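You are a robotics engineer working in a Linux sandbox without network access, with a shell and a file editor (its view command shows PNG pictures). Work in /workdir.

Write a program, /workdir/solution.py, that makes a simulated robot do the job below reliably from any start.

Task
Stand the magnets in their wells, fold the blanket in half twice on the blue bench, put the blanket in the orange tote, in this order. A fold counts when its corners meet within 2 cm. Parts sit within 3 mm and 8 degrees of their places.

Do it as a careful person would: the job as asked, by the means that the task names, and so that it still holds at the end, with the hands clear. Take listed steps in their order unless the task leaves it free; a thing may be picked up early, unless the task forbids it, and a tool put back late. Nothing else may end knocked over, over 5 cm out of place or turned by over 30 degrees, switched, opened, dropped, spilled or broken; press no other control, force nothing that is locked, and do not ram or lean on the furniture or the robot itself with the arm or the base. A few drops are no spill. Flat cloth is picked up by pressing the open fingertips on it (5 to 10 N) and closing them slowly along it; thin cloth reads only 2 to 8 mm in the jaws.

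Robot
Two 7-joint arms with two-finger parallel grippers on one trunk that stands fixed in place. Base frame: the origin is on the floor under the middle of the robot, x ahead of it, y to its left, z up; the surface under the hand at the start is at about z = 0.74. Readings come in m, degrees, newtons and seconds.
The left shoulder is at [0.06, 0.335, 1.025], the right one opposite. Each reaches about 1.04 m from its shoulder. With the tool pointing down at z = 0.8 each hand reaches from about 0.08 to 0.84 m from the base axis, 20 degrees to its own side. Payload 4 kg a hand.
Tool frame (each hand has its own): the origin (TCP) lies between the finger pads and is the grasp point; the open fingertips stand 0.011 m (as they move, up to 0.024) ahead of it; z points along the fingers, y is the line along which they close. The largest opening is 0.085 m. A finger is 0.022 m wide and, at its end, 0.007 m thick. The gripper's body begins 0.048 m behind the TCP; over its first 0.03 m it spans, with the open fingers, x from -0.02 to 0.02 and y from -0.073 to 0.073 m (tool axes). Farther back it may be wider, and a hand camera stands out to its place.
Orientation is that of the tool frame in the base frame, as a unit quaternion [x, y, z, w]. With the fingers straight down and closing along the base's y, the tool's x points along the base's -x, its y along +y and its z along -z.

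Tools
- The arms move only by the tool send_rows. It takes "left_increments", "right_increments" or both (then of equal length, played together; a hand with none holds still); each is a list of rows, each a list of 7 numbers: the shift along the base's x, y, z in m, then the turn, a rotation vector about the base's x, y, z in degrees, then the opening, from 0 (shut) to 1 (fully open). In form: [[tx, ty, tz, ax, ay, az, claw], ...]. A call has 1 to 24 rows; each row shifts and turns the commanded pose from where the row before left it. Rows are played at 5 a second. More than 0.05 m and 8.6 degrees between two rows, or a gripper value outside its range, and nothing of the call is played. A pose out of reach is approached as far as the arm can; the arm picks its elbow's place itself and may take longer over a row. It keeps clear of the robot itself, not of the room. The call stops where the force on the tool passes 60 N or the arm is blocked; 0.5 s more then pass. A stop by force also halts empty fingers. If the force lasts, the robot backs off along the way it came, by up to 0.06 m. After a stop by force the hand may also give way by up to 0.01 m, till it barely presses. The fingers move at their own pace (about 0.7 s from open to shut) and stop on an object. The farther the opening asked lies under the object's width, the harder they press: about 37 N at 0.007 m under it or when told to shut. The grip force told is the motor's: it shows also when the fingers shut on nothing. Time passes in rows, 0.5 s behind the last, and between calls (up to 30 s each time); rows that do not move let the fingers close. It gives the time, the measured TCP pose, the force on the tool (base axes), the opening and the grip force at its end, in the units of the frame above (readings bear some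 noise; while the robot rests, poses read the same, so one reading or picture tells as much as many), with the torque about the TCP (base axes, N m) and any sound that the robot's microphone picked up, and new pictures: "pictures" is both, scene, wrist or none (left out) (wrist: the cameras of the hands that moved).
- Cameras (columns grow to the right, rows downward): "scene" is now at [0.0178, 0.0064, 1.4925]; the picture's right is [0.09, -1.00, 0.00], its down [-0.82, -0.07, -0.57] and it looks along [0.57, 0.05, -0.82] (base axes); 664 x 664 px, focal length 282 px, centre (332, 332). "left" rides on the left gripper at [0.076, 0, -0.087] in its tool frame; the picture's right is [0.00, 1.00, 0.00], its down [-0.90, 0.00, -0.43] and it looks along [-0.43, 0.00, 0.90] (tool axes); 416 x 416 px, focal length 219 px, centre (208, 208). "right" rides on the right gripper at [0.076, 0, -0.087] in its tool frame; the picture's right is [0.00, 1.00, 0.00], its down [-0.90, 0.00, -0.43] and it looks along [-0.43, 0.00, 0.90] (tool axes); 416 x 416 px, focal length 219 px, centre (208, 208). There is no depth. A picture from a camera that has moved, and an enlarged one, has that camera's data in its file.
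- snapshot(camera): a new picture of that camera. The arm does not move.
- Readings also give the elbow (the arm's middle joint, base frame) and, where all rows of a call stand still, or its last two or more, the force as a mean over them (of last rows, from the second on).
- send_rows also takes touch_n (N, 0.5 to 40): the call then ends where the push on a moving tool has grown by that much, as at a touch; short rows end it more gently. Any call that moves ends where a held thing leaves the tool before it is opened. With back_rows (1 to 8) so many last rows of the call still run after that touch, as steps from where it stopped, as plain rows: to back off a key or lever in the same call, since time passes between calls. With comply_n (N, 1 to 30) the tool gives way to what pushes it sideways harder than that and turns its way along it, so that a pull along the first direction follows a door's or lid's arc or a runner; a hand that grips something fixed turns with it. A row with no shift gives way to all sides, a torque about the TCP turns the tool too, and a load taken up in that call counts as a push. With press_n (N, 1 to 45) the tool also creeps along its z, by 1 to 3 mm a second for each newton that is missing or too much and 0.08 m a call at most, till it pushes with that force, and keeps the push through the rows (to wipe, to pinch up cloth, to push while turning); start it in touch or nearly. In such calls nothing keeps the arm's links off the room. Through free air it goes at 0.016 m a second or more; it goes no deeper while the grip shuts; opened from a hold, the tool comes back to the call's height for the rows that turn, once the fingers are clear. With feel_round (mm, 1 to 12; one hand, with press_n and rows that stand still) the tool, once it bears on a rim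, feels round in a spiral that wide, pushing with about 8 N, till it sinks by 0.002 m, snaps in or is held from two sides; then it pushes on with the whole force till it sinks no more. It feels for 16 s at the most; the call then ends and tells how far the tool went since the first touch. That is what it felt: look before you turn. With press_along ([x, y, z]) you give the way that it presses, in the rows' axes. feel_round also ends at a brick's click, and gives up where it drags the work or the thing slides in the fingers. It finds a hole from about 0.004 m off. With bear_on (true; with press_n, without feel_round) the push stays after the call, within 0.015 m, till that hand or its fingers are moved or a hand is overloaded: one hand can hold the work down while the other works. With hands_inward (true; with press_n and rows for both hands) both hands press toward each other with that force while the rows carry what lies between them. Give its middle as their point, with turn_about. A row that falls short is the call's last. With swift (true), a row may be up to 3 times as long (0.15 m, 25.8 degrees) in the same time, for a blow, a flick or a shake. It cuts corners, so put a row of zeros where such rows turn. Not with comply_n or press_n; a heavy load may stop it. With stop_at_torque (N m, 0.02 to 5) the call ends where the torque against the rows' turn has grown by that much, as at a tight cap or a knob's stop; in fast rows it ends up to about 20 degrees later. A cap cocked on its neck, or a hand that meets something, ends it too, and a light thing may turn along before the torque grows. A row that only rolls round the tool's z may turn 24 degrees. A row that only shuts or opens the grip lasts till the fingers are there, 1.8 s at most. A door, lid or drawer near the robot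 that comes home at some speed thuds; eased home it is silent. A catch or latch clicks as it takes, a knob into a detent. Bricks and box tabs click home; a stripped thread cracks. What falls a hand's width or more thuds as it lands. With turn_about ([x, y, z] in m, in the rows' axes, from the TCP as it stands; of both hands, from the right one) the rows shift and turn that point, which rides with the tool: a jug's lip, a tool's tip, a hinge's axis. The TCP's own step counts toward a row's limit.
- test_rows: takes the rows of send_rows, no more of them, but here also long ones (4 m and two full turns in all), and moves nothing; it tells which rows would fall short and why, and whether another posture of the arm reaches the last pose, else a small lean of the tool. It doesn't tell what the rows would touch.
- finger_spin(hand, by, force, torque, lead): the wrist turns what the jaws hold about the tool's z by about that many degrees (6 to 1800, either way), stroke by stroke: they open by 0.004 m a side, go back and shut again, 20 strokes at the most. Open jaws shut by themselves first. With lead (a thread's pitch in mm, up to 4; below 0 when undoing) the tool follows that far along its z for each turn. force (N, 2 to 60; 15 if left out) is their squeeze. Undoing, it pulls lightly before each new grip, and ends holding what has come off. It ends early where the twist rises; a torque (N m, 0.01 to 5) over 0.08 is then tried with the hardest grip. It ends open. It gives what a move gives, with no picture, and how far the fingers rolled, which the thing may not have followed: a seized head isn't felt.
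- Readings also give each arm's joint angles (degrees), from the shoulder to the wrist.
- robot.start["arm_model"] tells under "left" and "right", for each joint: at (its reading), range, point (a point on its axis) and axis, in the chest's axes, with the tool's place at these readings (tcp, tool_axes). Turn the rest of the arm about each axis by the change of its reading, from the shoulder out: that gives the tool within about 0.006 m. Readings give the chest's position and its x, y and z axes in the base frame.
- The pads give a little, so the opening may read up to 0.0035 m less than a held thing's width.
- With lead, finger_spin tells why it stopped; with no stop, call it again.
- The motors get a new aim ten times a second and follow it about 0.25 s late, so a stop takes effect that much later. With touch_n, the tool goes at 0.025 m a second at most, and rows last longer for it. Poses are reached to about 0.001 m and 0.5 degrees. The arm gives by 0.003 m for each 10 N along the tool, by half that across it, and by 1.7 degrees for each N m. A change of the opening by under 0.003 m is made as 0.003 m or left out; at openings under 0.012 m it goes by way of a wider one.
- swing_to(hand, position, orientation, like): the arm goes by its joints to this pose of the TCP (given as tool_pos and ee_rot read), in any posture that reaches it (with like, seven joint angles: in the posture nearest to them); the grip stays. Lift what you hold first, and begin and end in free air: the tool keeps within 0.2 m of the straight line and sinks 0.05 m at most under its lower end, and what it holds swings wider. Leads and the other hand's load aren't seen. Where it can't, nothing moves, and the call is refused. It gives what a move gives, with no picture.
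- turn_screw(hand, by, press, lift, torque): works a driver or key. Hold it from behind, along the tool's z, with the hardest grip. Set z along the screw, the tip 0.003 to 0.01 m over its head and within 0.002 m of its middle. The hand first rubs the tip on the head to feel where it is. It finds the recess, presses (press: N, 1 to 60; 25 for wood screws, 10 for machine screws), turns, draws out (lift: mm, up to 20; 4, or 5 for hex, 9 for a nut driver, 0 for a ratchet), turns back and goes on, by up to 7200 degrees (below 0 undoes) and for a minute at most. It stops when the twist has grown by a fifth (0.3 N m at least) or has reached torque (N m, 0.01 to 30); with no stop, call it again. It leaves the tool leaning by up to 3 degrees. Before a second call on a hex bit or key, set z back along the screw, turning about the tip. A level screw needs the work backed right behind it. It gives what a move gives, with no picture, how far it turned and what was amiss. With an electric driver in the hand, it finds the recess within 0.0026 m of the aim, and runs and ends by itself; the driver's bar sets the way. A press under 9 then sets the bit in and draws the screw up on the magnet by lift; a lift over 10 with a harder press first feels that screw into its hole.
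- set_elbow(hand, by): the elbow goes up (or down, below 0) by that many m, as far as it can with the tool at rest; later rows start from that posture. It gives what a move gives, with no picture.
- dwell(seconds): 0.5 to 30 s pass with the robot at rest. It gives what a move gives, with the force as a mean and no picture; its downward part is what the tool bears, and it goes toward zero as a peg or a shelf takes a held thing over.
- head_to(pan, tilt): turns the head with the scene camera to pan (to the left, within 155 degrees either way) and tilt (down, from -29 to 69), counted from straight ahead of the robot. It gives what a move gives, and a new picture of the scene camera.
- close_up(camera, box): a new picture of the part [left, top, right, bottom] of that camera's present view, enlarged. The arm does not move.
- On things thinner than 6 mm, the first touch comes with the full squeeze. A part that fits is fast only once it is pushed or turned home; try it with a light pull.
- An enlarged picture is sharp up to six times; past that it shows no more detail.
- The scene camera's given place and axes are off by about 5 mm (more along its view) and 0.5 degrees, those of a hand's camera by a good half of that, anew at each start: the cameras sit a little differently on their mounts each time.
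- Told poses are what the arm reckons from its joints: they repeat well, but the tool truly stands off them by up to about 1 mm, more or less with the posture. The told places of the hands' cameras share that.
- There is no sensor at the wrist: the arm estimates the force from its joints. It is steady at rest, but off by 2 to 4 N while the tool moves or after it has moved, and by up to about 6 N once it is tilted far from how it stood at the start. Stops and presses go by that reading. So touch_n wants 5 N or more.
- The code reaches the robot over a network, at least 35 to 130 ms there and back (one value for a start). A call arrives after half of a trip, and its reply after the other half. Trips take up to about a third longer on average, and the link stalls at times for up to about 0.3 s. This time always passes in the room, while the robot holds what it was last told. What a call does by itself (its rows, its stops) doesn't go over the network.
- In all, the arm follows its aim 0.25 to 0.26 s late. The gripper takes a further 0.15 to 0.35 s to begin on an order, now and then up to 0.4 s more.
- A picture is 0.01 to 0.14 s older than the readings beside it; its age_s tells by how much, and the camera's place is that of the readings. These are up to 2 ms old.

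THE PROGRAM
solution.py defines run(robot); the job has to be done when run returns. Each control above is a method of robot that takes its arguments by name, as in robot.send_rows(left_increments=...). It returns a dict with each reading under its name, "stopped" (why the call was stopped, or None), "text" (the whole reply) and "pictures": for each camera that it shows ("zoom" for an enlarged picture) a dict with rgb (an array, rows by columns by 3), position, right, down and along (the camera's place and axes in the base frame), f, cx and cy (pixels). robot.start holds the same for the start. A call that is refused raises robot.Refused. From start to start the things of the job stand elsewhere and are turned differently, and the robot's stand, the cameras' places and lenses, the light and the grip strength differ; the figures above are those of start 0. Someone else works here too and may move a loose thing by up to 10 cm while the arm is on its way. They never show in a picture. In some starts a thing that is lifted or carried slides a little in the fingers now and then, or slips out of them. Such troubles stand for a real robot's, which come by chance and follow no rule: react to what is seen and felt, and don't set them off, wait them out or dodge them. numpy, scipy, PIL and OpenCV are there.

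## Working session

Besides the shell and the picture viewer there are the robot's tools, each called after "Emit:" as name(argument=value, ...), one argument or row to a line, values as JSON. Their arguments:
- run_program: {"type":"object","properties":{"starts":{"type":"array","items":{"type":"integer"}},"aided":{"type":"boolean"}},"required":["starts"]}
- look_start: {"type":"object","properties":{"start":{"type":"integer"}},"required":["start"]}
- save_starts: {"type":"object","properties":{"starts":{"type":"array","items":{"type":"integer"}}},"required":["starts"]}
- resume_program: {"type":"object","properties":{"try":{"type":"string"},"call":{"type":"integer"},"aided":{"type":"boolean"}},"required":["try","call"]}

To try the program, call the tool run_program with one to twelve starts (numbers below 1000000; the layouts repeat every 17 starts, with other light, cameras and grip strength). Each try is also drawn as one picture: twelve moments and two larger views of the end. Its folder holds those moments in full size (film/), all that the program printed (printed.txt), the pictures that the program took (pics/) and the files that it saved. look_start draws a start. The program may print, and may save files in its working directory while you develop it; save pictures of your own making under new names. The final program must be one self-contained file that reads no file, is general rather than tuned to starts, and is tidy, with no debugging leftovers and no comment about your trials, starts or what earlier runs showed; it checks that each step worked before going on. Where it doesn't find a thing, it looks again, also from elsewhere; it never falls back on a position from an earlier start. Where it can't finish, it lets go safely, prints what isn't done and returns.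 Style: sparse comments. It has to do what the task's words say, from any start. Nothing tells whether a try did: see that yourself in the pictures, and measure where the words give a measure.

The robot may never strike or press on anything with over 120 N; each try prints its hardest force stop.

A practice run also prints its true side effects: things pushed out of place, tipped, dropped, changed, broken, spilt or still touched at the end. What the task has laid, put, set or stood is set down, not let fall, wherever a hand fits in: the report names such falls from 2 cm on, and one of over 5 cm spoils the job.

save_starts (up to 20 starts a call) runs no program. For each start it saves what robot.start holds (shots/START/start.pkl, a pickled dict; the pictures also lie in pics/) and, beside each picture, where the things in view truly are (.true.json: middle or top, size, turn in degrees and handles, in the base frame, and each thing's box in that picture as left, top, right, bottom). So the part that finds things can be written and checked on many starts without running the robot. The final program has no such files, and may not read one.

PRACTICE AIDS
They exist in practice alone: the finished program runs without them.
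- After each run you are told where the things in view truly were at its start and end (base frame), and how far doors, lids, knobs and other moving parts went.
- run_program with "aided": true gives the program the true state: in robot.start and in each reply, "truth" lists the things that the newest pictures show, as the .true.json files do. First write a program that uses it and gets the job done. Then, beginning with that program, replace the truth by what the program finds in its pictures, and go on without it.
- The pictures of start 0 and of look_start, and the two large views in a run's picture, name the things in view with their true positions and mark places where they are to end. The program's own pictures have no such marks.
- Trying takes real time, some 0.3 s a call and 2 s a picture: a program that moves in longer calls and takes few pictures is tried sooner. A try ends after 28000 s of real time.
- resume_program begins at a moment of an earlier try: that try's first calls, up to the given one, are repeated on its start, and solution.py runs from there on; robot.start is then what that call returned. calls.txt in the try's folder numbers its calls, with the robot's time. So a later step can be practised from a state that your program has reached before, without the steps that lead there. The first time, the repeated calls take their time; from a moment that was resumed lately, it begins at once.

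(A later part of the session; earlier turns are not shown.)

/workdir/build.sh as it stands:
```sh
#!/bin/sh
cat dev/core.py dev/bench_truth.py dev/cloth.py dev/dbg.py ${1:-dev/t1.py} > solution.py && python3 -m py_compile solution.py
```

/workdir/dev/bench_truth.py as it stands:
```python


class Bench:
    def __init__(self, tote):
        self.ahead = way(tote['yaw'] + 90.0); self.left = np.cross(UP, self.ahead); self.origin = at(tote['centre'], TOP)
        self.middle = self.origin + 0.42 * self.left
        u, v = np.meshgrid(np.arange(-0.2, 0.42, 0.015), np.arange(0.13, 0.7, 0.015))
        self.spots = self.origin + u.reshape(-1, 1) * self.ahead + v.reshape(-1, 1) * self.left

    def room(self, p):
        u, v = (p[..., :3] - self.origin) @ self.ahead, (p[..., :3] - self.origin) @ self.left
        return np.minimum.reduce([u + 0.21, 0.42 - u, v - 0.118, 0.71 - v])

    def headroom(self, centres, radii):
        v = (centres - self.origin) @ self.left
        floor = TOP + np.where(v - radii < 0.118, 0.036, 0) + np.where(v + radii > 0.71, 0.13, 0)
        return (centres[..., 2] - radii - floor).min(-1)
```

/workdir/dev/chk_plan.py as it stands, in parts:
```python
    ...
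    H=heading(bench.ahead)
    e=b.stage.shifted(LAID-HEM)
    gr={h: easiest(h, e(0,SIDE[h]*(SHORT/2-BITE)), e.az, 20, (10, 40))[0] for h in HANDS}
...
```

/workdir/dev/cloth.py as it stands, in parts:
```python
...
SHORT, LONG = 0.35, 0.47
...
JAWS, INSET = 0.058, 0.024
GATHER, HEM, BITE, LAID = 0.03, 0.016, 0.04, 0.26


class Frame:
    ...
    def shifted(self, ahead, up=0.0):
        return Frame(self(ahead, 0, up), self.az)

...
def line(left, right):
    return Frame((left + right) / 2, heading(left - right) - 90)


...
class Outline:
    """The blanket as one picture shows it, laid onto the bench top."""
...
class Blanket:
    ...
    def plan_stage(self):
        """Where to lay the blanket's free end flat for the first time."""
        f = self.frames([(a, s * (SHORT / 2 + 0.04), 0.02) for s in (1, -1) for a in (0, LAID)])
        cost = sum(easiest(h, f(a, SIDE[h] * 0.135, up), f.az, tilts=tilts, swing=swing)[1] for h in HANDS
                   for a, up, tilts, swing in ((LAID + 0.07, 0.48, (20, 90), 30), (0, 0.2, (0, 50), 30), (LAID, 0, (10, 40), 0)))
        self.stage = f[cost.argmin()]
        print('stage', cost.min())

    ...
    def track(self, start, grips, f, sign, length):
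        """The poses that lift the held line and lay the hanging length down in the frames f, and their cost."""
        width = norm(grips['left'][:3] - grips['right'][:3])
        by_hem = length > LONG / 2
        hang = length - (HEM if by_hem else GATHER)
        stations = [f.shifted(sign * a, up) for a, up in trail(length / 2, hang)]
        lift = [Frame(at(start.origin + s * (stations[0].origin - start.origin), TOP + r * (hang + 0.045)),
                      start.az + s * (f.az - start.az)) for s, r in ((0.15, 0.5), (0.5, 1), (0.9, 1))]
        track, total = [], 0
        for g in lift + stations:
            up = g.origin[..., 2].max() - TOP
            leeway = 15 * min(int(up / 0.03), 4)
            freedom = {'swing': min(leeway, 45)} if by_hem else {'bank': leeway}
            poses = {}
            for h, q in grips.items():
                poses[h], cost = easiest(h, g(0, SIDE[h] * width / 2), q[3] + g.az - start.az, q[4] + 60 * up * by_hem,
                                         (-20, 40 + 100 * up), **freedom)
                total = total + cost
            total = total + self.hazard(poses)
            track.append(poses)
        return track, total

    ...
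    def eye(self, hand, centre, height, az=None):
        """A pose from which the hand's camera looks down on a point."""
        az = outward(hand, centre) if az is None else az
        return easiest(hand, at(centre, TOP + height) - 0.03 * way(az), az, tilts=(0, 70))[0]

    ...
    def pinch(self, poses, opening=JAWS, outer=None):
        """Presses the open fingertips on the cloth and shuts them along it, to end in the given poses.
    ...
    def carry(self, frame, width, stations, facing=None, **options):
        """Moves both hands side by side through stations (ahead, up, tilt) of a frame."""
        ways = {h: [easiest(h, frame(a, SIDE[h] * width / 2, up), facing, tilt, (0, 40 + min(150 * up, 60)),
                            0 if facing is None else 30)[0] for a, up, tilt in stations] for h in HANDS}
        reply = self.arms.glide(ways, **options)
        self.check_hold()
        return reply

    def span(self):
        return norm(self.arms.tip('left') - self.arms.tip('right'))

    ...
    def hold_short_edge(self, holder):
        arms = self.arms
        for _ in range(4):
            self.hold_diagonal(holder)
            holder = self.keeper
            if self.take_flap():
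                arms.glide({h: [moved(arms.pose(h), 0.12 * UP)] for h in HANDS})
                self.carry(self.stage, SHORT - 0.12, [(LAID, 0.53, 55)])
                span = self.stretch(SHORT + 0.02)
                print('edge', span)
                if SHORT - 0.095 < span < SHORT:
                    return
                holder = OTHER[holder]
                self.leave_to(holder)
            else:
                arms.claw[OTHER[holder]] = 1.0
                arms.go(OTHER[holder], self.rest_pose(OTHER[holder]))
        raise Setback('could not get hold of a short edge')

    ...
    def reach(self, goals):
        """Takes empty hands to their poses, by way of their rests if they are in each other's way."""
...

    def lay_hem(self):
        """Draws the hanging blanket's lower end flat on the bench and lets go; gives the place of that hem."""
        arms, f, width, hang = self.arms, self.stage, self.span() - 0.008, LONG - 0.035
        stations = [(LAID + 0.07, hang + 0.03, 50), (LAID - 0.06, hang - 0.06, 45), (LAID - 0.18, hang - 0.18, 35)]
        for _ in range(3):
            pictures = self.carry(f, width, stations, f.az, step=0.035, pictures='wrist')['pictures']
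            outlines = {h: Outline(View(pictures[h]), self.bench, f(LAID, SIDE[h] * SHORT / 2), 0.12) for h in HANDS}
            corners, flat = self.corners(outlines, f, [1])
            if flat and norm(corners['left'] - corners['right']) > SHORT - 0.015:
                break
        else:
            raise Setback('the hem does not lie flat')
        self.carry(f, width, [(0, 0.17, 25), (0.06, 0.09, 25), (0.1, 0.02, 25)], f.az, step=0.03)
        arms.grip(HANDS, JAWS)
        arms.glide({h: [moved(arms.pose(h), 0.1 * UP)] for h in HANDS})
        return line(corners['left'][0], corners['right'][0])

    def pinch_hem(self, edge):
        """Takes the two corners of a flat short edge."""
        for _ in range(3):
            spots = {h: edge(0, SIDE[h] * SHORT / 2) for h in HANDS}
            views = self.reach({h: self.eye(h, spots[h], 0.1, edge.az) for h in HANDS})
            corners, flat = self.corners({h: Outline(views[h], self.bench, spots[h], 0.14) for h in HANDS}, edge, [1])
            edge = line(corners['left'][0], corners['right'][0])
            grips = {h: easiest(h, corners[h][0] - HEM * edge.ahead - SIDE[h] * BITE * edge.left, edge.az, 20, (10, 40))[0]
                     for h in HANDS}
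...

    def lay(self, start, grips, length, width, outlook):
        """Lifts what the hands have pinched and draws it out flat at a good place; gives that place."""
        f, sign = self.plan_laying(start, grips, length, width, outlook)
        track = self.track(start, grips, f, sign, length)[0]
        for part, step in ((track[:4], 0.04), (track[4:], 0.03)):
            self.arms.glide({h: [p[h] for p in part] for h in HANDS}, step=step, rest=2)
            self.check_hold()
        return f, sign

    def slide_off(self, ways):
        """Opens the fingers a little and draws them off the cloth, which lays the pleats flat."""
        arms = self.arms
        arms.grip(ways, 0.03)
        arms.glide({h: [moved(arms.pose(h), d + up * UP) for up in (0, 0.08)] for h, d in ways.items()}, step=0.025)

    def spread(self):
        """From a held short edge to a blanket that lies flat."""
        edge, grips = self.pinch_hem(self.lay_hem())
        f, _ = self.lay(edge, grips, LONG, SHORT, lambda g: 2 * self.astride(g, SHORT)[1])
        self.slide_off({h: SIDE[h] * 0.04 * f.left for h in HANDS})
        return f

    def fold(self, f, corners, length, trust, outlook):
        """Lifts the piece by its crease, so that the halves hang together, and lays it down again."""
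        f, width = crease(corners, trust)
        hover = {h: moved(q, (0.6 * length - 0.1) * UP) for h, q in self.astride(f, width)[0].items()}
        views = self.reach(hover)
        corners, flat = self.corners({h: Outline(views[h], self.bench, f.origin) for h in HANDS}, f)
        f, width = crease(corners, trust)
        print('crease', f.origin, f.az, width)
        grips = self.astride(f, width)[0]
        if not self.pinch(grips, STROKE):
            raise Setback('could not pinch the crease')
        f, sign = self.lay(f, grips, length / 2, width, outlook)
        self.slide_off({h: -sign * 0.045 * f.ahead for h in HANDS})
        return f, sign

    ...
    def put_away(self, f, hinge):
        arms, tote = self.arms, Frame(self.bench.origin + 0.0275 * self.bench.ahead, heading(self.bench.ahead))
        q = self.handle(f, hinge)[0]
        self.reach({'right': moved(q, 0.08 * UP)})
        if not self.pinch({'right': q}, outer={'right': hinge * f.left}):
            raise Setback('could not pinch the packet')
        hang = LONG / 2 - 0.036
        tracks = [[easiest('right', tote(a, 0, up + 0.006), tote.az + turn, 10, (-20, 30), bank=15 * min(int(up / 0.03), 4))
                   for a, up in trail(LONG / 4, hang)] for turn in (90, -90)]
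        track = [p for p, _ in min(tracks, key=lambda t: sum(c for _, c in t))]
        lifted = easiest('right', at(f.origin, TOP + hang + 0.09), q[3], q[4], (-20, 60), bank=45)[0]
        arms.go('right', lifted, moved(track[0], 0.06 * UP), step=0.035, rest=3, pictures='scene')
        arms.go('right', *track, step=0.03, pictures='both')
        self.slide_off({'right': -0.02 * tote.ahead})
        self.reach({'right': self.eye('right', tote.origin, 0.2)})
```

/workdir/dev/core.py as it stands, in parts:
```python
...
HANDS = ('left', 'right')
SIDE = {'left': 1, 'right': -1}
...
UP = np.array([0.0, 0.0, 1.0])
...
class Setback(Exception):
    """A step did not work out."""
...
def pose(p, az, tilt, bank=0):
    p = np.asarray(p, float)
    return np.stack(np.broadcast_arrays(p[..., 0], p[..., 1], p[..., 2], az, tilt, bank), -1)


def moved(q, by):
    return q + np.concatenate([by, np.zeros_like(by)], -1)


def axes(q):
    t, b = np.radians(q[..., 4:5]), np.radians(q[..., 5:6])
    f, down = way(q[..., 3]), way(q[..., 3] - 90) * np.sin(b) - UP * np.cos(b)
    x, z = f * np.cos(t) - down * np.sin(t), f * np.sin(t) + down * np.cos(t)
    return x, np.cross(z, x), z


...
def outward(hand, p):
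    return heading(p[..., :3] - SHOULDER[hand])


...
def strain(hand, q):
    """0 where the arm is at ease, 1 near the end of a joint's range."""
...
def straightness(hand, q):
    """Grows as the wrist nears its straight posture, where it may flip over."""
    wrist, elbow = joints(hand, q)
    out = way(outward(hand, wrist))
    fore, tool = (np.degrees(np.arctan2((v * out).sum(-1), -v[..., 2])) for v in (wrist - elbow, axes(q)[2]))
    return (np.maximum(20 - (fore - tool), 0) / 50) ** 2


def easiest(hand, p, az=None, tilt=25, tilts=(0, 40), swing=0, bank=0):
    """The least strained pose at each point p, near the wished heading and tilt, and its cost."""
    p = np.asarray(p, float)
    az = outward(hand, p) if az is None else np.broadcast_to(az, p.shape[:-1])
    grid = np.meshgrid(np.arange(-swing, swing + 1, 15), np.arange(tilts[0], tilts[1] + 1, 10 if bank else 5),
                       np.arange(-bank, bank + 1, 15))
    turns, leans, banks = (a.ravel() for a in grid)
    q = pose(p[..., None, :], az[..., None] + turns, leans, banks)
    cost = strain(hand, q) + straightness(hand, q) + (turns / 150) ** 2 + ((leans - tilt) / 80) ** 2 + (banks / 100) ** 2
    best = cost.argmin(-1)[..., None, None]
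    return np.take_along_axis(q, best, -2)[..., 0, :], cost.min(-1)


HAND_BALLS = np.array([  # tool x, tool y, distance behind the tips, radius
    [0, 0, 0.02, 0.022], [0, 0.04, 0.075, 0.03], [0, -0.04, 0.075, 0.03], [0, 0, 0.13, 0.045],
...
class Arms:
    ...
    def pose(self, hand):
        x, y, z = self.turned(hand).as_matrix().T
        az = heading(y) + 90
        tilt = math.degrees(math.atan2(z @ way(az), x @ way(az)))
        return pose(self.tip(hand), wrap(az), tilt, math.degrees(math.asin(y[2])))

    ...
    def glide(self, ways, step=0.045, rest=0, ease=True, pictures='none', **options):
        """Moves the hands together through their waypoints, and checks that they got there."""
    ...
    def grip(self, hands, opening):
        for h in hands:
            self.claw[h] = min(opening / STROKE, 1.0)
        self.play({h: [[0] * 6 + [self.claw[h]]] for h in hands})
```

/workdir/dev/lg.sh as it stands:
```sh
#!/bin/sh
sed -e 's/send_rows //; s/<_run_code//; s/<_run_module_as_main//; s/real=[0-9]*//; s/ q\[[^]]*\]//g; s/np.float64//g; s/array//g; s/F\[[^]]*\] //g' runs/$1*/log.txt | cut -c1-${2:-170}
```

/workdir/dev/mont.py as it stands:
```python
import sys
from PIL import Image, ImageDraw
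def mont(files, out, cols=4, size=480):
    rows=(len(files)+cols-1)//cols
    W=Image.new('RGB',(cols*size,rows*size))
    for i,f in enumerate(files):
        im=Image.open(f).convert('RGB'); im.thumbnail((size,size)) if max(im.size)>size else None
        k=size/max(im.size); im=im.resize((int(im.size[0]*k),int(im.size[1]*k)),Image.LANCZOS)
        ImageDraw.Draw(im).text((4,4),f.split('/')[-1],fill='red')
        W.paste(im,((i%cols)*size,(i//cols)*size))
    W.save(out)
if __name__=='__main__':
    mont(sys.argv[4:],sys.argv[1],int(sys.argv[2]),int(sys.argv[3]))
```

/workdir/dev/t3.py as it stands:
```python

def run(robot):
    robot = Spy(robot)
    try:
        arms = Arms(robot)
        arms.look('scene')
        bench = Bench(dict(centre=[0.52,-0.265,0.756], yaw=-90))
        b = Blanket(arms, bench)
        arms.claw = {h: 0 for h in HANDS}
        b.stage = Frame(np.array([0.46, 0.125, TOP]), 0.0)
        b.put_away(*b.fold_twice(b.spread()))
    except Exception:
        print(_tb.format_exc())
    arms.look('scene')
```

View /workdir/v/m.png

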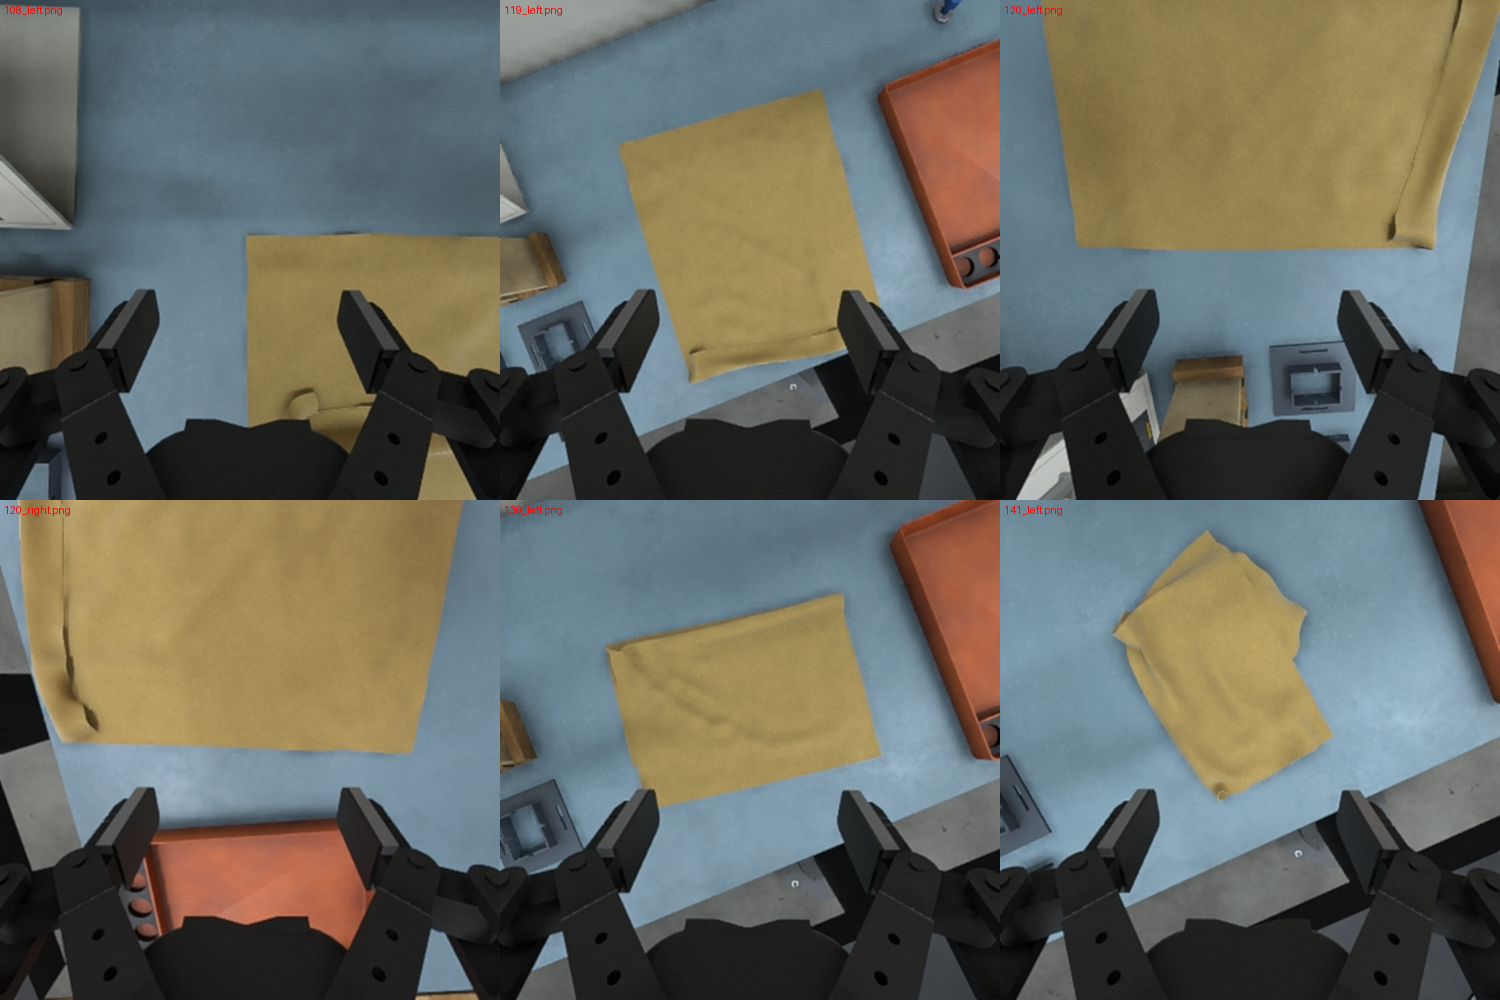

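```bash
cd /workdir; python3 - <<'EOF'
import re
p='dev/core.py'; s=open(p).read()
old=s[s.index("def easiest("):s.index("HAND_BALLS =")]
new='''def easiest(hand, p, az=None, tilt=25, tilts=(0, 40), swing=0, bank=0, roll=0):
    """The least strained pose at each point p, near the wished heading, tilt and bank, and its cost."""
    p = np.asarray(p, float)
    az = outward(hand, p) if az is None else np.broadcast_to(az, p.shape[:-1])
    grid = np.meshgrid(np.arange(-swing, swing + 1, 15), np.arange(tilts[0], tilts[1] + 1, 10 if roll else 5),
                       np.arange(-roll, roll + 1, 15))
    turns, leans, rolls = (a.ravel() for a in grid)
    q = pose(p[..., None, :], az[..., None] + turns, leans, bank + rolls)
    cost = strain(hand, q) + straightness(hand, q) + (turns / 150) ** 2 + ((leans - tilt) / 80) ** 2 + (rolls / 100) ** 2
    best = cost.argmin(-1)[..., None, None]
    return np.take_along_axis(q, best, -2)[..., 0, :], cost.min(-1)


'''
s=s.replace(old,new); open(p,'w').write(s)

p='dev/cloth.py'; s=open(p).read()
s=s.replace("GATHER, HEM, BITE, LAID = 0.03, 0.016, 0.04, 0.26","GATHER, HEM, BITE, LAID = 0.03, 0.016, 0.04, 0.26\nLEAN = 30")
s=s.replace('''for a, up, tilts, swing in ((LAID + 0.07, 0.48, (20, 90), 30), (0, 0.2, (0, 50), 30), (LAID, 0, (10, 40), 0)))''',
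'''for a, up, tilts, swing in ((-0.06, 0.47, (0, 90), 30), (LAID, 0.17, (0, 60), 30), (0, 0, (10, 40), 0)))''')
s=s.replace('''            freedom = {'swing': min(leeway, 45)} if by_hem else {'bank': leeway}
            poses = {}
            for h, q in grips.items():
''','''            poses = {}
            for h, q in grips.items():
                lean = LEAN * sign * math.sin(math.radians(q[3] - start.az))
                freedom = {'swing': min(leeway, 45)} if by_hem else {'bank': lean, 'roll': min(leeway, 30)}
''')
old=s[s.index("    def lay_hem("):s.index("    def lay(self")]
new='''    def lay_hem(self):
        """Draws the hanging blanket's lower end flat on the bench and sets the rest down behind it."""
        arms, f, width, hang = self.arms, self.stage, self.span() - 0.008, LONG - 0.035
        self.carry(f, width, [(-0.06, hang + 0.03, 40)], f.az, step=0.035, rest=2)
        stations = [(0.07, hang - 0.055, 40), (LAID, 0.17, 35), (LAID - 0.04, 0.09, 30), (LAID - 0.07, 0.02, 25)]
        self.carry(f, width, stations, f.az, step=0.03)
        arms.grip(HANDS, JAWS)
        arms.glide({h: [moved(arms.pose(h), 0.1 * UP)] for h in HANDS})
        return f

    def pinch_hem(self, edge):
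        """Takes the two near corners of a flat short edge."""
        for _ in range(3):
            spots = {h: edge(0, SIDE[h] * SHORT / 2) for h in HANDS}
            views = self.reach({h: self.eye(h, spots[h], 0.12, edge.az) for h in HANDS})
            corners, flat = self.corners({h: Outline(views[h], self.bench, spots[h], 0.14) for h in HANDS}, edge, [-1])
            edge = line(corners['left'][0], corners['right'][0])
            grips = {h: easiest(h, corners[h][0] + HEM * edge.ahead - SIDE[h] * BITE * edge.left, edge.az, 20, (10, 40))[0]
                     for h in HANDS}
            if self.pinch(grips, outer={h: SIDE[h] * edge.left for h in HANDS}):
                return edge.shifted(HEM), grips
            self.arms.grip(HANDS, JAWS)
        raise Setback('could not pinch the corners')

'''
s=s.replace(old,new)
s=s.replace('''    def spread(self):''','''    def draw_off(self, *hands):
        """Opens the fingers a little and draws them back along themselves."""
        arms = self.arms
        arms.grip(hands, 0.024)
        ways = {h: moved(arms.pose(h), -0.045 * axes(arms.pose(h))[2]) for h in hands}
        arms.glide({h: [q, moved(q, 0.04 * UP)] for h, q in ways.items()}, step=0.025)

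    def spread(self):''')
s=s.replace("        self.slide_off({h: -sign * 0.045 * f.ahead for h in HANDS})\n","        self.draw_off(*HANDS)\n")
s=s.replace('''10, (-20, 30), bank=15 * min(int(up / 0.03), 4))''','''10, (-20, 30), 0, LEAN * turn / 90, 15 * min(int(up / 0.03), 2))''')
s=s.replace("(-20, 60), bank=45)[0]","(-20, 60), roll=45)[0]")
s=s.replace("        self.slide_off({'right': -0.02 * tote.ahead})\n","        self.draw_off('right')\n")
s=s.replace("self.carry(self.stage, SHORT - 0.12, [(LAID, 0.53, 55)])","self.carry(self.stage, SHORT - 0.12, [(0.1, 0.53, 55)])")
open(p,'w').write(s)
p='dev/chk_plan.py'; s=open(p).read()
s=s.replace("b.stage.shifted(LAID-HEM)","b.stage.shifted(HEM)"); open(p,'w').write(s)
EOF
python3 dev/chk_plan.py 1 2 9 4
```

```text
===== 1
stage 0.06438118424413408
laying 0.5539322268810618 [0.58 0.08 0.74] 0.0 1
  stage [-0.02  0.4 ] -7.5 sheet [0.06 0.34] 0.0
       l 0.42(0,10,0) 0.47(2,25,0) 0.61(7,45,0) 0.64(12,60,0) 0.63(13,65,0) 0.64(14,35,0) 0.36(20,0,0) 0.35(21,-5,0)
       r 0.48(-54,20,0) 0.52(-54,35,0) 0.63(-45,55,0) 0.64(-8,65,0) 0.63(-5,70,0) 0.63(-31,45,0) 0.38(-69,20,0) 0.37(-49,10,0)
       clr [0.13 0.13 0.13 0.15 0.15 0.13 0.13 0.13]
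laying 0.8033059506897539 [0.61 0.11 0.74] -7.5 1
  fold1 [0.09 0.37] -7.5 1 [0.91 0.14]
       l 0.52(-84,10,0) 0.49(-85,10,-15) 0.54(-89,10,-30) 0.62(-93,10,-30) 0.64(-94,10,-30) 0.48(-96,10,-30) 0.44(-96,10,-15) 0.39(-118,35,-30)
       r 0.55(68,10,0) 0.48(54,0,30) 0.55(60,10,30) 0.62(59,10,30) 0.63(59,10,30) 0.50(50,10,30) 0.46(49,10,15) 0.45(30,-5,30)
       clr [0.14 0.12 0.14 0.14 0.14 0.14 0.14 0.16]
laying 0.38454982833254603 [0.58 0.05 0.74] -82.5 1
  fold2 -97.5 [0.06 0.31] -82.5 1 5.9s (array([ 0.49,  0.03,  0.74, 97.5 , 10.  ,  0.  ]), np.float64(0.0))
       l 0.63(14,10,0) 0.61(4,10,30) 0.63(16,10,30) 0.64(30,10,30) 0.64(34,10,30) 0.56(22,10,30) 0.54(18,10,30) 0.53(14,10,30)
       r 0.54(-70,40,0) 0.62(-71,40,30) 0.53(-63,40,30) 0.42(-51,40,30) 0.39(-47,40,30) 0.49(-58,40,30) 0.52(-61,40,30) 0.56(-62,40,30)
       clr [0.06 0.04 0.06 0.06 0.06 0.06 0.06 0.06]
===== 2
stage 0.1867902431606086
laying 15.31314519074227 [0.68 0.26 0.74] 0.0 1
  stage [-0.14  0.36] 0.0 sheet [0.06 0.33] 0.0
       l 0.39(-13,10,0) 0.46(-13,25,0) 0.64(-9,45,0) 0.65(-6,70,0) 0.66(-5,75,0) 0.62(-6,50,0) 0.39(-9,10,0) 0.38(-9,5,0)
       r 0.59(-56,20,0) 0.63(-56,35,0) 0.64(-31,70,0) 0.70(3,85,0) 0.73(5,85,0) 0.66(0,65,0) 0.56(-55,20,0) 0.54(-58,20,0)
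       clr [0.13 0.13 0.15 0.17 0.17 0.17 0.13 0.13]
laying 1.081428728543282 [0.63 0.26 0.74] 0.0 1
  fold1 [0.01 0.33] 0.0 1 [27.2   0.25]
       l 0.62(88,10,0) 0.49(87,10,30) 0.58(88,10,30) 0.63(88,10,30) 0.64(88,10,30) 0.48(87,10,30) 0.44(87,10,15) 0.38(59,-20,30)
       r 0.70(61,20,0) 0.59(55,20,30) 0.60(54,20,45) 0.63(62,30,45) 0.64(63,30,45) 0.58(54,20,30) 0.55(52,20,15) 0.52(37,5,30)
       clr [0.12 0.12 0.12 0.15 0.15 0.12 0.12 0.15]
laying 1.2736309491794575 [0.62 0.25 0.74] -67.5 1
  fold2 -90.0 [-0.    0.31] -67.5 1 4.6s (array([  0.54,   0.21,   0.74, 112.5 ,  35.  ,   0.  ]), np.float64(0.26318410395794145))
       l 0.61(7,10,0) 0.61(-2,10,30) 0.63(10,10,30) 0.62(25,10,30) 0.61(29,10,30) 0.54(16,10,30) 0.53(11,10,30) 0.52(8,10,30)
       r 0.65(-66,40,0) 0.65(-66,50,15) 0.60(-56,50,30) 0.56(-38,40,30) 0.53(-34,40,30) 0.61(-45,40,30) 0.64(-47,40,30) 0.67(-49,40,30)
       clr [0.05 0.04 0.05 0.06 0.06 0.06 0.06 0.06]
===== 9
stage 0.07106005531406062
laying 0.460237777543907 [ 0.56 -0.08  0.74] 7.5 1
  stage [-0.    0.42] 15.0 sheet [0.09 0.43] 7.5
       l 0.43(65,20,0) 0.49(66,35,0) 0.63(55,50,0) 0.63(18,60,0) 0.62(15,65,0) 0.61(43,45,0) 0.38(68,20,0) 0.37(69,15,0)
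       r 0.41(1,10,0) 0.47(1,25,0) 0.61(0,45,0) 0.63(-4,60,0) 0.63(-5,65,0) 0.63(-5,35,0) 0.35(-8,0,0) 0.37(-7,-10,0)
       clr [0.13 0.13 0.13 0.15 0.15 0.13 0.13 0.13]
laying 0.3436115203318457 [ 0.54 -0.08  0.74] 60.0 1
  fold1 [0.07 0.43] 60.0 1 [2.78 0.03]
       l 0.52(-58,10,0) 0.44(-30,0,-30) 0.46(-13,10,-30) 0.48(8,10,-30) 0.49(13,10,-30) 0.50(29,10,-30) 0.54(39,10,-30) 0.56(41,10,-30)
       r 0.53(-99,10,0) 0.50(-94,10,-15) 0.54(-76,10,-30) 0.64(-56,10,-30) 0.63(-56,20,-30) 0.53(-41,10,-30) 0.50(-28,0,-30) 0.49(-24,0,-30)
       clr [0.09 0.07 0.09 0.09 0.08 0.09 0.09 0.07]
laying 0.3128481531669465 [ 0.47 -0.1   0.74] 0.0 -1
  fold2 -30.0 [-0.    0.42] 0.0 -1 4.7s (array([ 0.47, -0.18,  0.74,  0.  ,  5.  ,  0.  ]), np.float64(0.00390625))
       l 0.63(-97,20,0) 0.60(-91,20,0) 0.59(-78,20,15) 0.53(-64,20,30) 0.49(-60,20,30) 0.59(-67,20,30) 0.63(-68,20,30) 0.63(-73,30,30)
       r 0.38(49,20,0) 0.50(65,20,-30) 0.49(74,20,-30) 0.45(84,20,-30) 0.43(86,20,-30) 0.55(87,20,-30) 0.59(87,20,-30) 0.62(87,20,-30)
       clr [0.07 0.09 0.07 0.07 0.07 0.07 0.07 0.1 ]
===== 4
stage 0.5166234251563503
laying 29.088140699360036 [ 0.63 -0.31  0.74] 45.0 1
  stage [-0.03  0.33] 45.0 sheet [-0.    0.45] 90.0
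       l 0.64(62,35,0) 0.63(73,55,0) 0.63(68,75,0) 0.64(58,70,0) 0.63(62,75,0) 0.63(75,70,0) 0.71(115,-20,0) 0.74(102,-20,0)
       r 0.43(23,15,0) 0.48(28,30,0) 0.63(37,50,0) 0.63(4,70,0) 0.66(8,70,0) 0.63(39,55,0) 0.55(73,15,0) 0.54(77,15,0)
       clr [0.13 0.12 0.15 0.11 0.1  0.11 0.15 0.14]
laying 2.5269677906937353 [ 0.61 -0.37  0.74] 90.0 -1
  fold1 [0.03 0.39] 135.0 -1 [119.06   0.47]
       l 0.60(4,20,0) 0.61(2,20,30) 0.64(26,20,45) 0.66(62,30,60) 0.69(65,20,60) 0.63(56,10,45) 0.60(54,10,30) 0.57(52,10,30)
       r 0.60(-45,20,0) 0.62(-43,30,15) 0.64(-26,30,30) 0.59(1,30,30) 0.63(6,20,30) 0.61(-7,20,30) 0.61(-16,20,30) 0.62(-19,20,30)
       clr [0.11 0.08 0.06 0.05 0.05 0.07 0.05 0.05]
laying 0.4302029678521954 [ 0.59 -0.44  0.74] 30.0 1
  fold2 45.0 [0.06 0.33] 75.0 1 5.8s (array([ 0.55, -0.36,  0.74, 30.  , 10.  ,  0.  ]), np.float64(0.0))
       l 0.68(-54,40,0) 0.63(-45,40,-15) 0.61(-28,40,-30) 0.64(-13,40,-30) 0.64(-9,40,-30) 0.63(3,40,-30) 0.63(6,40,-30) 0.64(10,40,-30)
       r 0.56(-82,10,0) 0.51(-76,10,-15) 0.51(-62,10,-30) 0.57(-49,10,-30) 0.58(-46,10,-30) 0.48(-34,10,-30) 0.50(-26,0,-30) 0.48(-22,0,-30)
       clr [0.06 0.06 0.06 0.06 0.06 0.06 0.07 0.07]
```

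```bash
cd /workdir; sed -i 's/0.46, 0.125/0.5, 0.125/' dev/t3.py; ./build.sh dev/t3.py
```

```text
(no output)
```

Emit:
resume_program(
  try="007_start1",
  call=73,
  aided=true,
)

```text
start 1: the program ran to its end; ended at 403 s after 52 calls; force stops 0; side effects: none; picture: runs/023_start1/film.png
truly, at the start (base frame, m): magnet middle [0.575, -0.422, 0.757], turned 58.0 degrees; magnet middle [0.352, -0.42, 0.757], turned 84.0 degrees; magnet middle [0.464, -0.437, 0.757], turned -59.0 degrees; magnet middle [0.646, -0.451, 0.757], turned -143.0 degrees; magnet middle [0.78, -0.303, 0.757], turned -150.0 degrees; blanket middle [0.621, 0.149, 0.76], its own corners [[0.463, 0.176, 0.741], [0.582, 0.106, 0.741], [0.682, 0.225, 0.746], [0.626, 0.102, 0.741]], 23% lying open; blue bench top [0.625, 0.234, 0.74], turned 90.0 degrees; orange tote top [0.548, -0.265, 0.744], turned -90.0 degrees; spool washer middle [0.56, -0.585, 0.745], turned -90.0 degrees; small wire spool middle [0.45, -0.628, 0.769], turned -90.0 degrees; tote middle [0.52, -0.265, 0.756], turned -90.0 degrees; brake disc middle [0.56, -0.66, 0.745], turned -90.0 degrees; brake spring middle [0.61, -0.725, 0.75], turned -90.0 degrees; wing nut middle [0.61, -0.795, 0.75], turned -90.0 degrees
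truly, at the end (base frame, m): magnet middle [0.575, -0.422, 0.757], turned 58.0 degrees; magnet middle [0.352, -0.42, 0.757], turned 84.0 degrees; magnet middle [0.464, -0.437, 0.757], turned -59.0 degrees; magnet middle [0.646, -0.451, 0.757], turned -143.0 degrees; magnet middle [0.78, -0.303, 0.757], turned -150.0 degrees; blanket middle [0.583, -0.27, 0.757], its own corners [[0.631, -0.154, 0.745], [0.709, -0.298, 0.792], [0.744, -0.249, 0.768], [0.662, -0.173, 0.745]], 28% lying open; blue bench top [0.625, 0.234, 0.74], turned 90.0 degrees; orange tote top [0.548, -0.265, 0.744], turned -90.0 degrees; tote middle [0.52, -0.265, 0.756], turned -90.0 degrees; firebrick liner middle [0.64, 0.474, 0.803], turned -90.0 degrees; firebrick liner middle [0.64, 0.526, 0.803], turned -90.0 degrees; flue top middle [0.5, 0.497, 0.75], turned -90.0 degrees; liner comb middle [0.64, 0.5, 0.752], turned -90.0 degrees; fire grate middle [0.38, 0.5, 0.752], turned 0.0 degrees; burner foot plate middle [0.525, 0.675, 0.746], turned -90.0 degrees; spool washer middle [0.56, -0.585, 0.745], turned -90.0 degrees
```

```bash
cd /workdir; sh dev/lg.sh 023 230; ls runs/023_start1/pics | grep png | tr '\n' ' '
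```

```text
[1] snapshot look t=None  scene
     c [[0.652, -0.073, 0.872], [0.594, 0.262, 0.856], [0.633, 0.209, 1.307], [0.586, -0.075, 1.301]] open 0.09 top 1.321
## stage 0.06438118424413408
[2] carry<lay_hem<spread t=224.7   | l [0.44  0.269 1.205] gap 0.0017 g30.4 | r [ 0.441 -0.021  1.206] gap 0.002 g4.8
     c [[0.475, -0.039, 0.786], [0.424, 0.306, 0.778], [0.475, 0.254, 1.205], [0.417, -0.021, 1.223]] open 0.09 top 1.237
[3] carry<lay_hem<spread t=230.1   | l [0.689 0.269 0.76 ] gap 0.0017 g30.9 | r [ 0.689 -0.019  0.76 ] gap 0.002 g4.3
     c [[0.504, -0.059, 0.741], [0.469, 0.294, 0.741], [0.721, 0.254, 0.744], [0.67, -0.019, 0.783]] open 0.6 top 0.791
[4] grip<lay_hem<spread t=231.6   | l [0.69  0.269 0.76 ] gap 0.0585 g0.0 | r [ 0.689 -0.02   0.76 ] gap 0.0575 g0.0
     c [[0.504, -0.059, 0.741], [0.469, 0.294, 0.741], [0.714, 0.293, 0.745], [0.685, 0.005, 0.799]] open 0.6 top 0.799
[5] lay_hem<spread t=233.4   | l [0.69  0.269 0.86 ] gap 0.0585 g0.0 | r [ 0.689 -0.019  0.861] gap 0.0575 g0.0
     c [[0.504, -0.059, 0.741], [0.469, 0.294, 0.741], [0.714, 0.293, 0.745], [0.676, 0.003, 0.789]] open 0.6 top 0.789
[6] swing_to swing<reach<pinch_hem t=245.8   | r [ 0.557 -0.276  1.06 ] gap 0.0581 g0.0
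[7] reach<pinch_hem<spread t=248.6   | l [0.534 0.495 1.06 ] gap 0.0853 g0.2
[8] reach<pinch_hem<spread t=251.1  right+left | l [0.469 0.299 0.86 ] gap 0.0853 g0.1 | r [ 0.469 -0.049  0.859] gap 0.0853 g0.0
## corners [(([0.472, 0.294]), True), (([ 0.506, -0.057]), True)]
[9] pinch<pinch_hem<spread t=253.1   | l [0.489 0.285 0.744] gap 0.0585 g0.1 | r [ 0.521 -0.044  0.745] gap 0.0585 g0.1
[10] pinch<pinch_hem<spread t=257.0   | l [0.494 0.257 0.743] gap 0.0027 g30.3 | r [ 0.52  -0.016  0.744] gap 0.0054 g4.1
     c [[0.504, -0.02, 0.742], [0.479, 0.256, 0.744], [0.695, 0.298, 0.745], [0.675, 0.008, 0.789]] open 0.55 top 0.79
[11] pinch<pinch_hem<spread t=258.7   | l [0.492 0.256 0.763] gap 0.0027 g30.8 | r [ 0.518 -0.016  0.762] gap 0.0024 g30.6
     c [[0.502, -0.018, 0.761], [0.477, 0.255, 0.764], [0.691, 0.298, 0.745], [0.674, 0.009, 0.789]] open 0.55 top 0.79
## laying 0.6912969905455691 [0.59  0.075 0.74 ] -1.8442387780665257 1
[12] lay<spread t=265.2   | l [0.9   0.202 1.219] gap 0.0027 g30.9 | r [ 0.891 -0.071  1.219] gap 0.0024 g30.9
     c [[0.883, -0.073, 1.205], [0.89, 0.203, 1.208], [0.891, 0.271, 0.839], [0.884, -0.064, 0.808]] open 0.13 top 1.245
[13] lay<spread t=270.6   | l [0.416 0.217 0.787] gap 0.0027 g31.1 | r [ 0.407 -0.056  0.786] gap 0.0024 g31.0
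     c [[0.391, -0.056, 0.784], [0.402, 0.218, 0.789], [0.771, 0.281, 0.741], [0.794, -0.063, 0.741]] open 0.78 top 0.802
[14] lay<spread t=272.1   | l [0.376 0.218 0.752] gap 0.0027 g31.3 | r [ 0.366 -0.055  0.752] gap 0.0024 g30.8
     c [[0.351, -0.055, 0.752], [0.362, 0.219, 0.757], [0.771, 0.281, 0.741], [0.794, -0.063, 0.741]] open 0.86 top 0.773
[15] grip<slide_off<spread t=273.3   | l [0.376 0.218 0.752] gap 0.0296 g0.0 | r [ 0.366 -0.055  0.752] gap 0.0303 g0.0
     c [[0.348, -0.075, 0.743], [0.362, 0.232, 0.756], [0.771, 0.281, 0.741], [0.794, -0.063, 0.741]] open 0.88 top 0.773
[16] slide_off<spread t=275.4   | l [0.377 0.258 0.832] gap 0.0296 g0.0 | r [ 0.366 -0.095  0.832] gap 0.0303 g0.1
     c [[0.35, -0.086, 0.741], [0.355, 0.249, 0.742], [0.771, 0.281, 0.741], [0.794, -0.063, 0.741]] open 0.9 top 0.772
[17] reach<inspect<measure t=278.4  right+left | l [0.518 0.11  1.052] gap 0.0853 g0.1 | r [ 0.556 -0.276  1.06 ] gap 0.0853 g0.1
## corners [(([0.771, 0.279]), True), (([0.355, 0.249]), False), (([ 0.794, -0.063]), True), (([ 0.352, -0.078]), False)]
## size [(0.4178811667753145), (0.4427109699380974)] [0.343 0.327] 0.8891534954407296
[18] reach<fold<fold_twice t=282.2  right+left | l [0.561 0.24  0.922] gap 0.0853 g0.0 | r [ 0.574 -0.046  0.922] gap 0.0853 g0.1
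## corners [(([0.77 , 0.279]), True), (([0.346, 0.242]), False), (([ 0.79, -0.06]), True), (([ 0.345, -0.081]), True)]
## crease [0.563 0.095 0.74 ] 2.9748305514124223 0.33127115174506855
[19] pinch<fold<fold_twice t=284.6   | l [0.555 0.236 0.738] gap 0.0853 g0.1 | r [ 0.57  -0.047  0.737] gap 0.0853 g0.0
[20] pinch<fold<fold_twice t=297.1   | l [0.557 0.236 0.744] gap 0.0068 g4.5 | r [ 0.571 -0.046  0.744] gap 0.0031 g30.5
     c [[0.392, -0.098, 0.741], [0.389, 0.25, 0.743], [0.736, 0.283, 0.741], [0.759, -0.068, 0.741]] open 0.76 top 0.776
[21] pinch<fold<fold_twice t=298.8   | l [0.555 0.237 0.763] gap 0.0031 g31.1 | r [ 0.569 -0.047  0.763] gap 0.0031 g30.4
     c [[0.396, -0.101, 0.741], [0.387, 0.246, 0.743], [0.738, 0.279, 0.741], [0.755, -0.072, 0.741]] open 0.76 top 0.797
## laying 0.8118950340362696 [0.59 0.09 0.74] -12.025169448587578 1
[22] lay<fold<fold_twice t=306.6   | l [0.803 0.19  0.969] gap 0.0027 g30.5 | r [ 0.745 -0.087  0.97 ] gap 0.0027 g30.5
     c [[0.667, -0.103, 0.806], [0.803, 0.206, 0.792], [0.818, 0.212, 0.774], [0.764, -0.133, 0.792]] open 0.12 top 0.997
[23] lay<fold<fold_twice t=311.1   | l [0.534 0.246 0.753] gap 0.0031 g30.9 | r [ 0.475 -0.031  0.752] gap 0.0027 g30.2
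     c [[0.53, -0.073, 0.741], [0.695, 0.213, 0.741], [0.729, 0.225, 0.741], [0.633, -0.108, 0.741]] open 0.43 top 0.783
[24] grip<draw_off<fold t=312.4   | l [0.535 0.247 0.753] gap 0.0241 g0.0 | r [ 0.475 -0.031  0.752] gap 0.0241 g0.2
     c [[0.53, -0.074, 0.741], [0.695, 0.212, 0.741], [0.73, 0.223, 0.741], [0.633, -0.109, 0.741]] open 0.45 top 0.779
[25] draw_off<fold<fold_twice t=314.4   | l [0.522 0.276 0.824] gap 0.0241 g0.1 | r [ 0.453 -0.022  0.83 ] gap 0.0241 g0.0
     c [[0.53, -0.074, 0.741], [0.695, 0.212, 0.741], [0.73, 0.222, 0.741], [0.633, -0.109, 0.741]] open 0.49 top 0.761
[26] swing_to swing<reach<inspect t=322.1   | l [0.534 0.494 1.06 ] gap 0.0241 g0.0
[27] reach<inspect<measure t=325.6   | r [ 0.556 -0.276  1.06 ] gap 0.0853 g0.0
[28] reach<inspect<measure t=328.6  right+left | l [0.517 0.123 0.998] gap 0.0853 g0.0 | r [ 0.557 -0.275  1.06 ] gap 0.0853 g0.0
## corners [(([ 0.633, -0.107]), True), (([0.73 , 0.221]), True), (([ 0.415, -0.051]), True), (([0.505, 0.275]), True)]
## size [(0.34181826323524267), (0.33832340888580276)] [0.225 0.231] 0.9699483282674775
[29] reach<fold<fold_twice t=331.8   | l [0.533 0.496 1.06 ] gap 0.0853 g0.0
[30] reach<fold<fold_twice t=332.6   | r [ 0.557 -0.276  1.06 ] gap 0.0853 g0.1
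[31] reach<fold<fold_twice t=336.1  right+left | l [0.658 0.063 0.849] gap 0.0853 g0.0 | r [0.484 0.113 0.85 ] gap 0.0853 g0.1
## corners [(([ 0.637, -0.104]), True), (([0.732, 0.223]), True), (([ 0.417, -0.057]), True), (([0.508, 0.276]), False)]
## crease [0.574 0.088 0.74 ] -105.51039024626942 0.22723545531016076
[32] pinch<fold<fold_twice t=338.1   | l [0.661 0.064 0.739] gap 0.0853 g0.1 | r [0.489 0.111 0.738] gap 0.0853 g0.4
     c [[0.53, -0.074, 0.741], [0.694, 0.211, 0.741], [0.729, 0.223, 0.741], [0.633, -0.109, 0.741]] open 0.49 top 0.761
[33] pinch<fold<fold_twice t=350.0   | l [0.663 0.063 0.744] gap 0.0082 g5.0 | r [0.49  0.114 0.748] gap 0.0075 g4.0
     c [[0.546, -0.063, 0.741], [0.695, 0.172, 0.741], [0.731, 0.183, 0.741], [0.649, -0.082, 0.741]] open 0.41 top 0.782
[34] pinch<fold<fold_twice t=351.7   | l [0.661 0.064 0.76 ] gap 0.0027 g30.6 | r [0.489 0.112 0.767] gap 0.0037 g27.5
     c [[0.551, -0.06, 0.741], [0.692, 0.176, 0.741], [0.726, 0.189, 0.741], [0.654, -0.072, 0.741]] open 0.4 top 0.799
## laying 0.754563332197407 [0.56 0.18 0.74] -68.01039024626942 1
[35] lay<fold<fold_twice t=355.9   | l [0.702 0.067 0.91 ] gap 0.0027 g31.0 | r [0.536 0.    0.91 ] gap 0.0031 g26.7
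     c [[0.638, 0.042, 0.76], [0.701, 0.077, 0.771], [0.725, 0.101, 0.77], [0.721, 0.065, 0.776]] open 0.09 top 0.937
[36] lay<fold<fold_twice t=359.5   | l [0.622 0.266 0.753] gap 0.0031 g30.6 | r [0.455 0.199 0.754] gap 0.0041 g28.0
     c [[0.616, 0.097, 0.743], [0.675, 0.137, 0.741], [0.705, 0.16, 0.741], [0.699, 0.152, 0.743]] open 0.25 top 0.782
[37] grip<draw_off<fold t=360.8   | l [0.622 0.266 0.752] gap 0.0241 g0.1 | r [0.455 0.199 0.753] gap 0.0241 g0.0
     c [[0.617, 0.097, 0.743], [0.675, 0.136, 0.741], [0.705, 0.159, 0.741], [0.7, 0.151, 0.743]] open 0.26 top 0.775
[38] draw_off<fold<fold_twice t=363.2   | l [0.609 0.286 0.831] gap 0.0241 g0.1 | r [0.422 0.204 0.823] gap 0.0241 g0.1
     c [[0.616, 0.097, 0.743], [0.675, 0.136, 0.741], [0.705, 0.159, 0.741], [0.7, 0.15, 0.743]] open 0.27 top 0.773
[39] reach<inspect<measure t=367.0  right+left | l [0.483 0.204 0.946] gap 0.0853 g0.1 | r [ 0.557 -0.276  1.059] gap 0.0853 g0.0
## corners [(([0.705, 0.149]), True), (([0.641, 0.303]), True), (([0.485, 0.047]), True), (([0.424, 0.213]), True)]
## size [(0.1666491962596763), (0.17677702616920093)] [0.243 0.235] 1.0694954407294834
[40] reach<put_away t=371.3  right+left | l [0.534 0.494 1.06 ] gap 0.0853 g0.0 | r [0.489 0.146 0.82 ] gap 0.0853 g0.1
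[41] pinch<put_away t=372.8   | r [0.461 0.135 0.745] gap 0.0585 g0.0
[42] pinch<put_away t=376.8   | r [0.489 0.147 0.745] gap 0.0054 g3.4
     c [[0.612, 0.098, 0.743], [0.671, 0.135, 0.741], [0.701, 0.158, 0.741], [0.696, 0.149, 0.743]] open 0.26 top 0.781
[43] pinch<put_away t=377.9   | r [0.489 0.146 0.764] gap 0.0027 g31.2
     c [[0.612, 0.098, 0.743], [0.671, 0.136, 0.741], [0.701, 0.159, 0.741], [0.696, 0.151, 0.743]] open 0.26 top 0.795
[44] put_away t=383.4   | r [ 0.65  -0.042  1.028] gap 0.0024 g30.5
     c [[0.586, -0.08, 0.837], [0.722, -0.095, 0.753], [0.724, -0.088, 0.741], [0.623, -0.084, 0.812]] open 0.1 top 1.053
[45] put_away t=387.7  scene | r [ 0.735 -0.265  1.029] gap 0.0024 g30.8
     c [[0.723, -0.216, 0.833], [0.706, -0.279, 0.741], [0.741, -0.232, 0.741], [0.741, -0.233, 0.809]] open 0.09 top 1.05
[46] put_away t=392.3  scene+right | r [ 0.467 -0.265  0.759] gap 0.0024 g30.8
     c [[0.631, -0.154, 0.745], [0.709, -0.298, 0.792], [0.744, -0.249, 0.767], [0.662, -0.174, 0.745]] open 0.27 top 0.795
[47] grip<draw_off<put_away t=393.4   | r [ 0.466 -0.265  0.758] gap 0.0245 g0.1
     c [[0.631, -0.154, 0.745], [0.709, -0.298, 0.792], [0.744, -0.249, 0.768], [0.662, -0.173, 0.745]] open 0.28 top 0.795
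[48] draw_off<put_away t=395.4   | r [ 0.447 -0.242  0.832] gap 0.0245 g0.1
[49] reach<put_away t=396.1   | l [0.535 0.495 1.06 ] gap 0.0853 g0.1
[50] swing_to swing<reach<put_away t=401.6   | r [ 0.556 -0.275  1.061] gap 0.0245 g0.0
[51] reach<put_away t=403.3  right+left | l [0.533 0.495 1.061] gap 0.0853 g0.0 | r [ 0.518 -0.27   0.939] gap 0.0853 g0.1
[52] snapshot look t=None  scene
099_scene.png 100_scene.png 109_left.png 109_right.png 119_left.png 119_right.png 120_left.png 120_right.png 133_left.png 133_right.png 137_left.png 137_right.png 146_left.png 146_right.png 147_left.png 147_right.png 153_scene.png 154_right.png 154_scene.png 159_left.png 159_right.png 160_scene.png 
```

```bash
cd /workdir; P=runs/023_start1/pics; python3 dev/mont.py v/m.png 3 500 $P/109_left.png $P/119_left.png $P/120_left.png $P/120_right.png $P/133_left.png $P/146_left.png; ls runs/023_start1/film
```

```text
00_220s.png
01_220s.png
02_232s.png
03_246s.png
04_265s.png
05_297s.png
06_314s.png
07_350s.png
08_371s.png
09_388s.png
10_403s.png
11_403s.png
```

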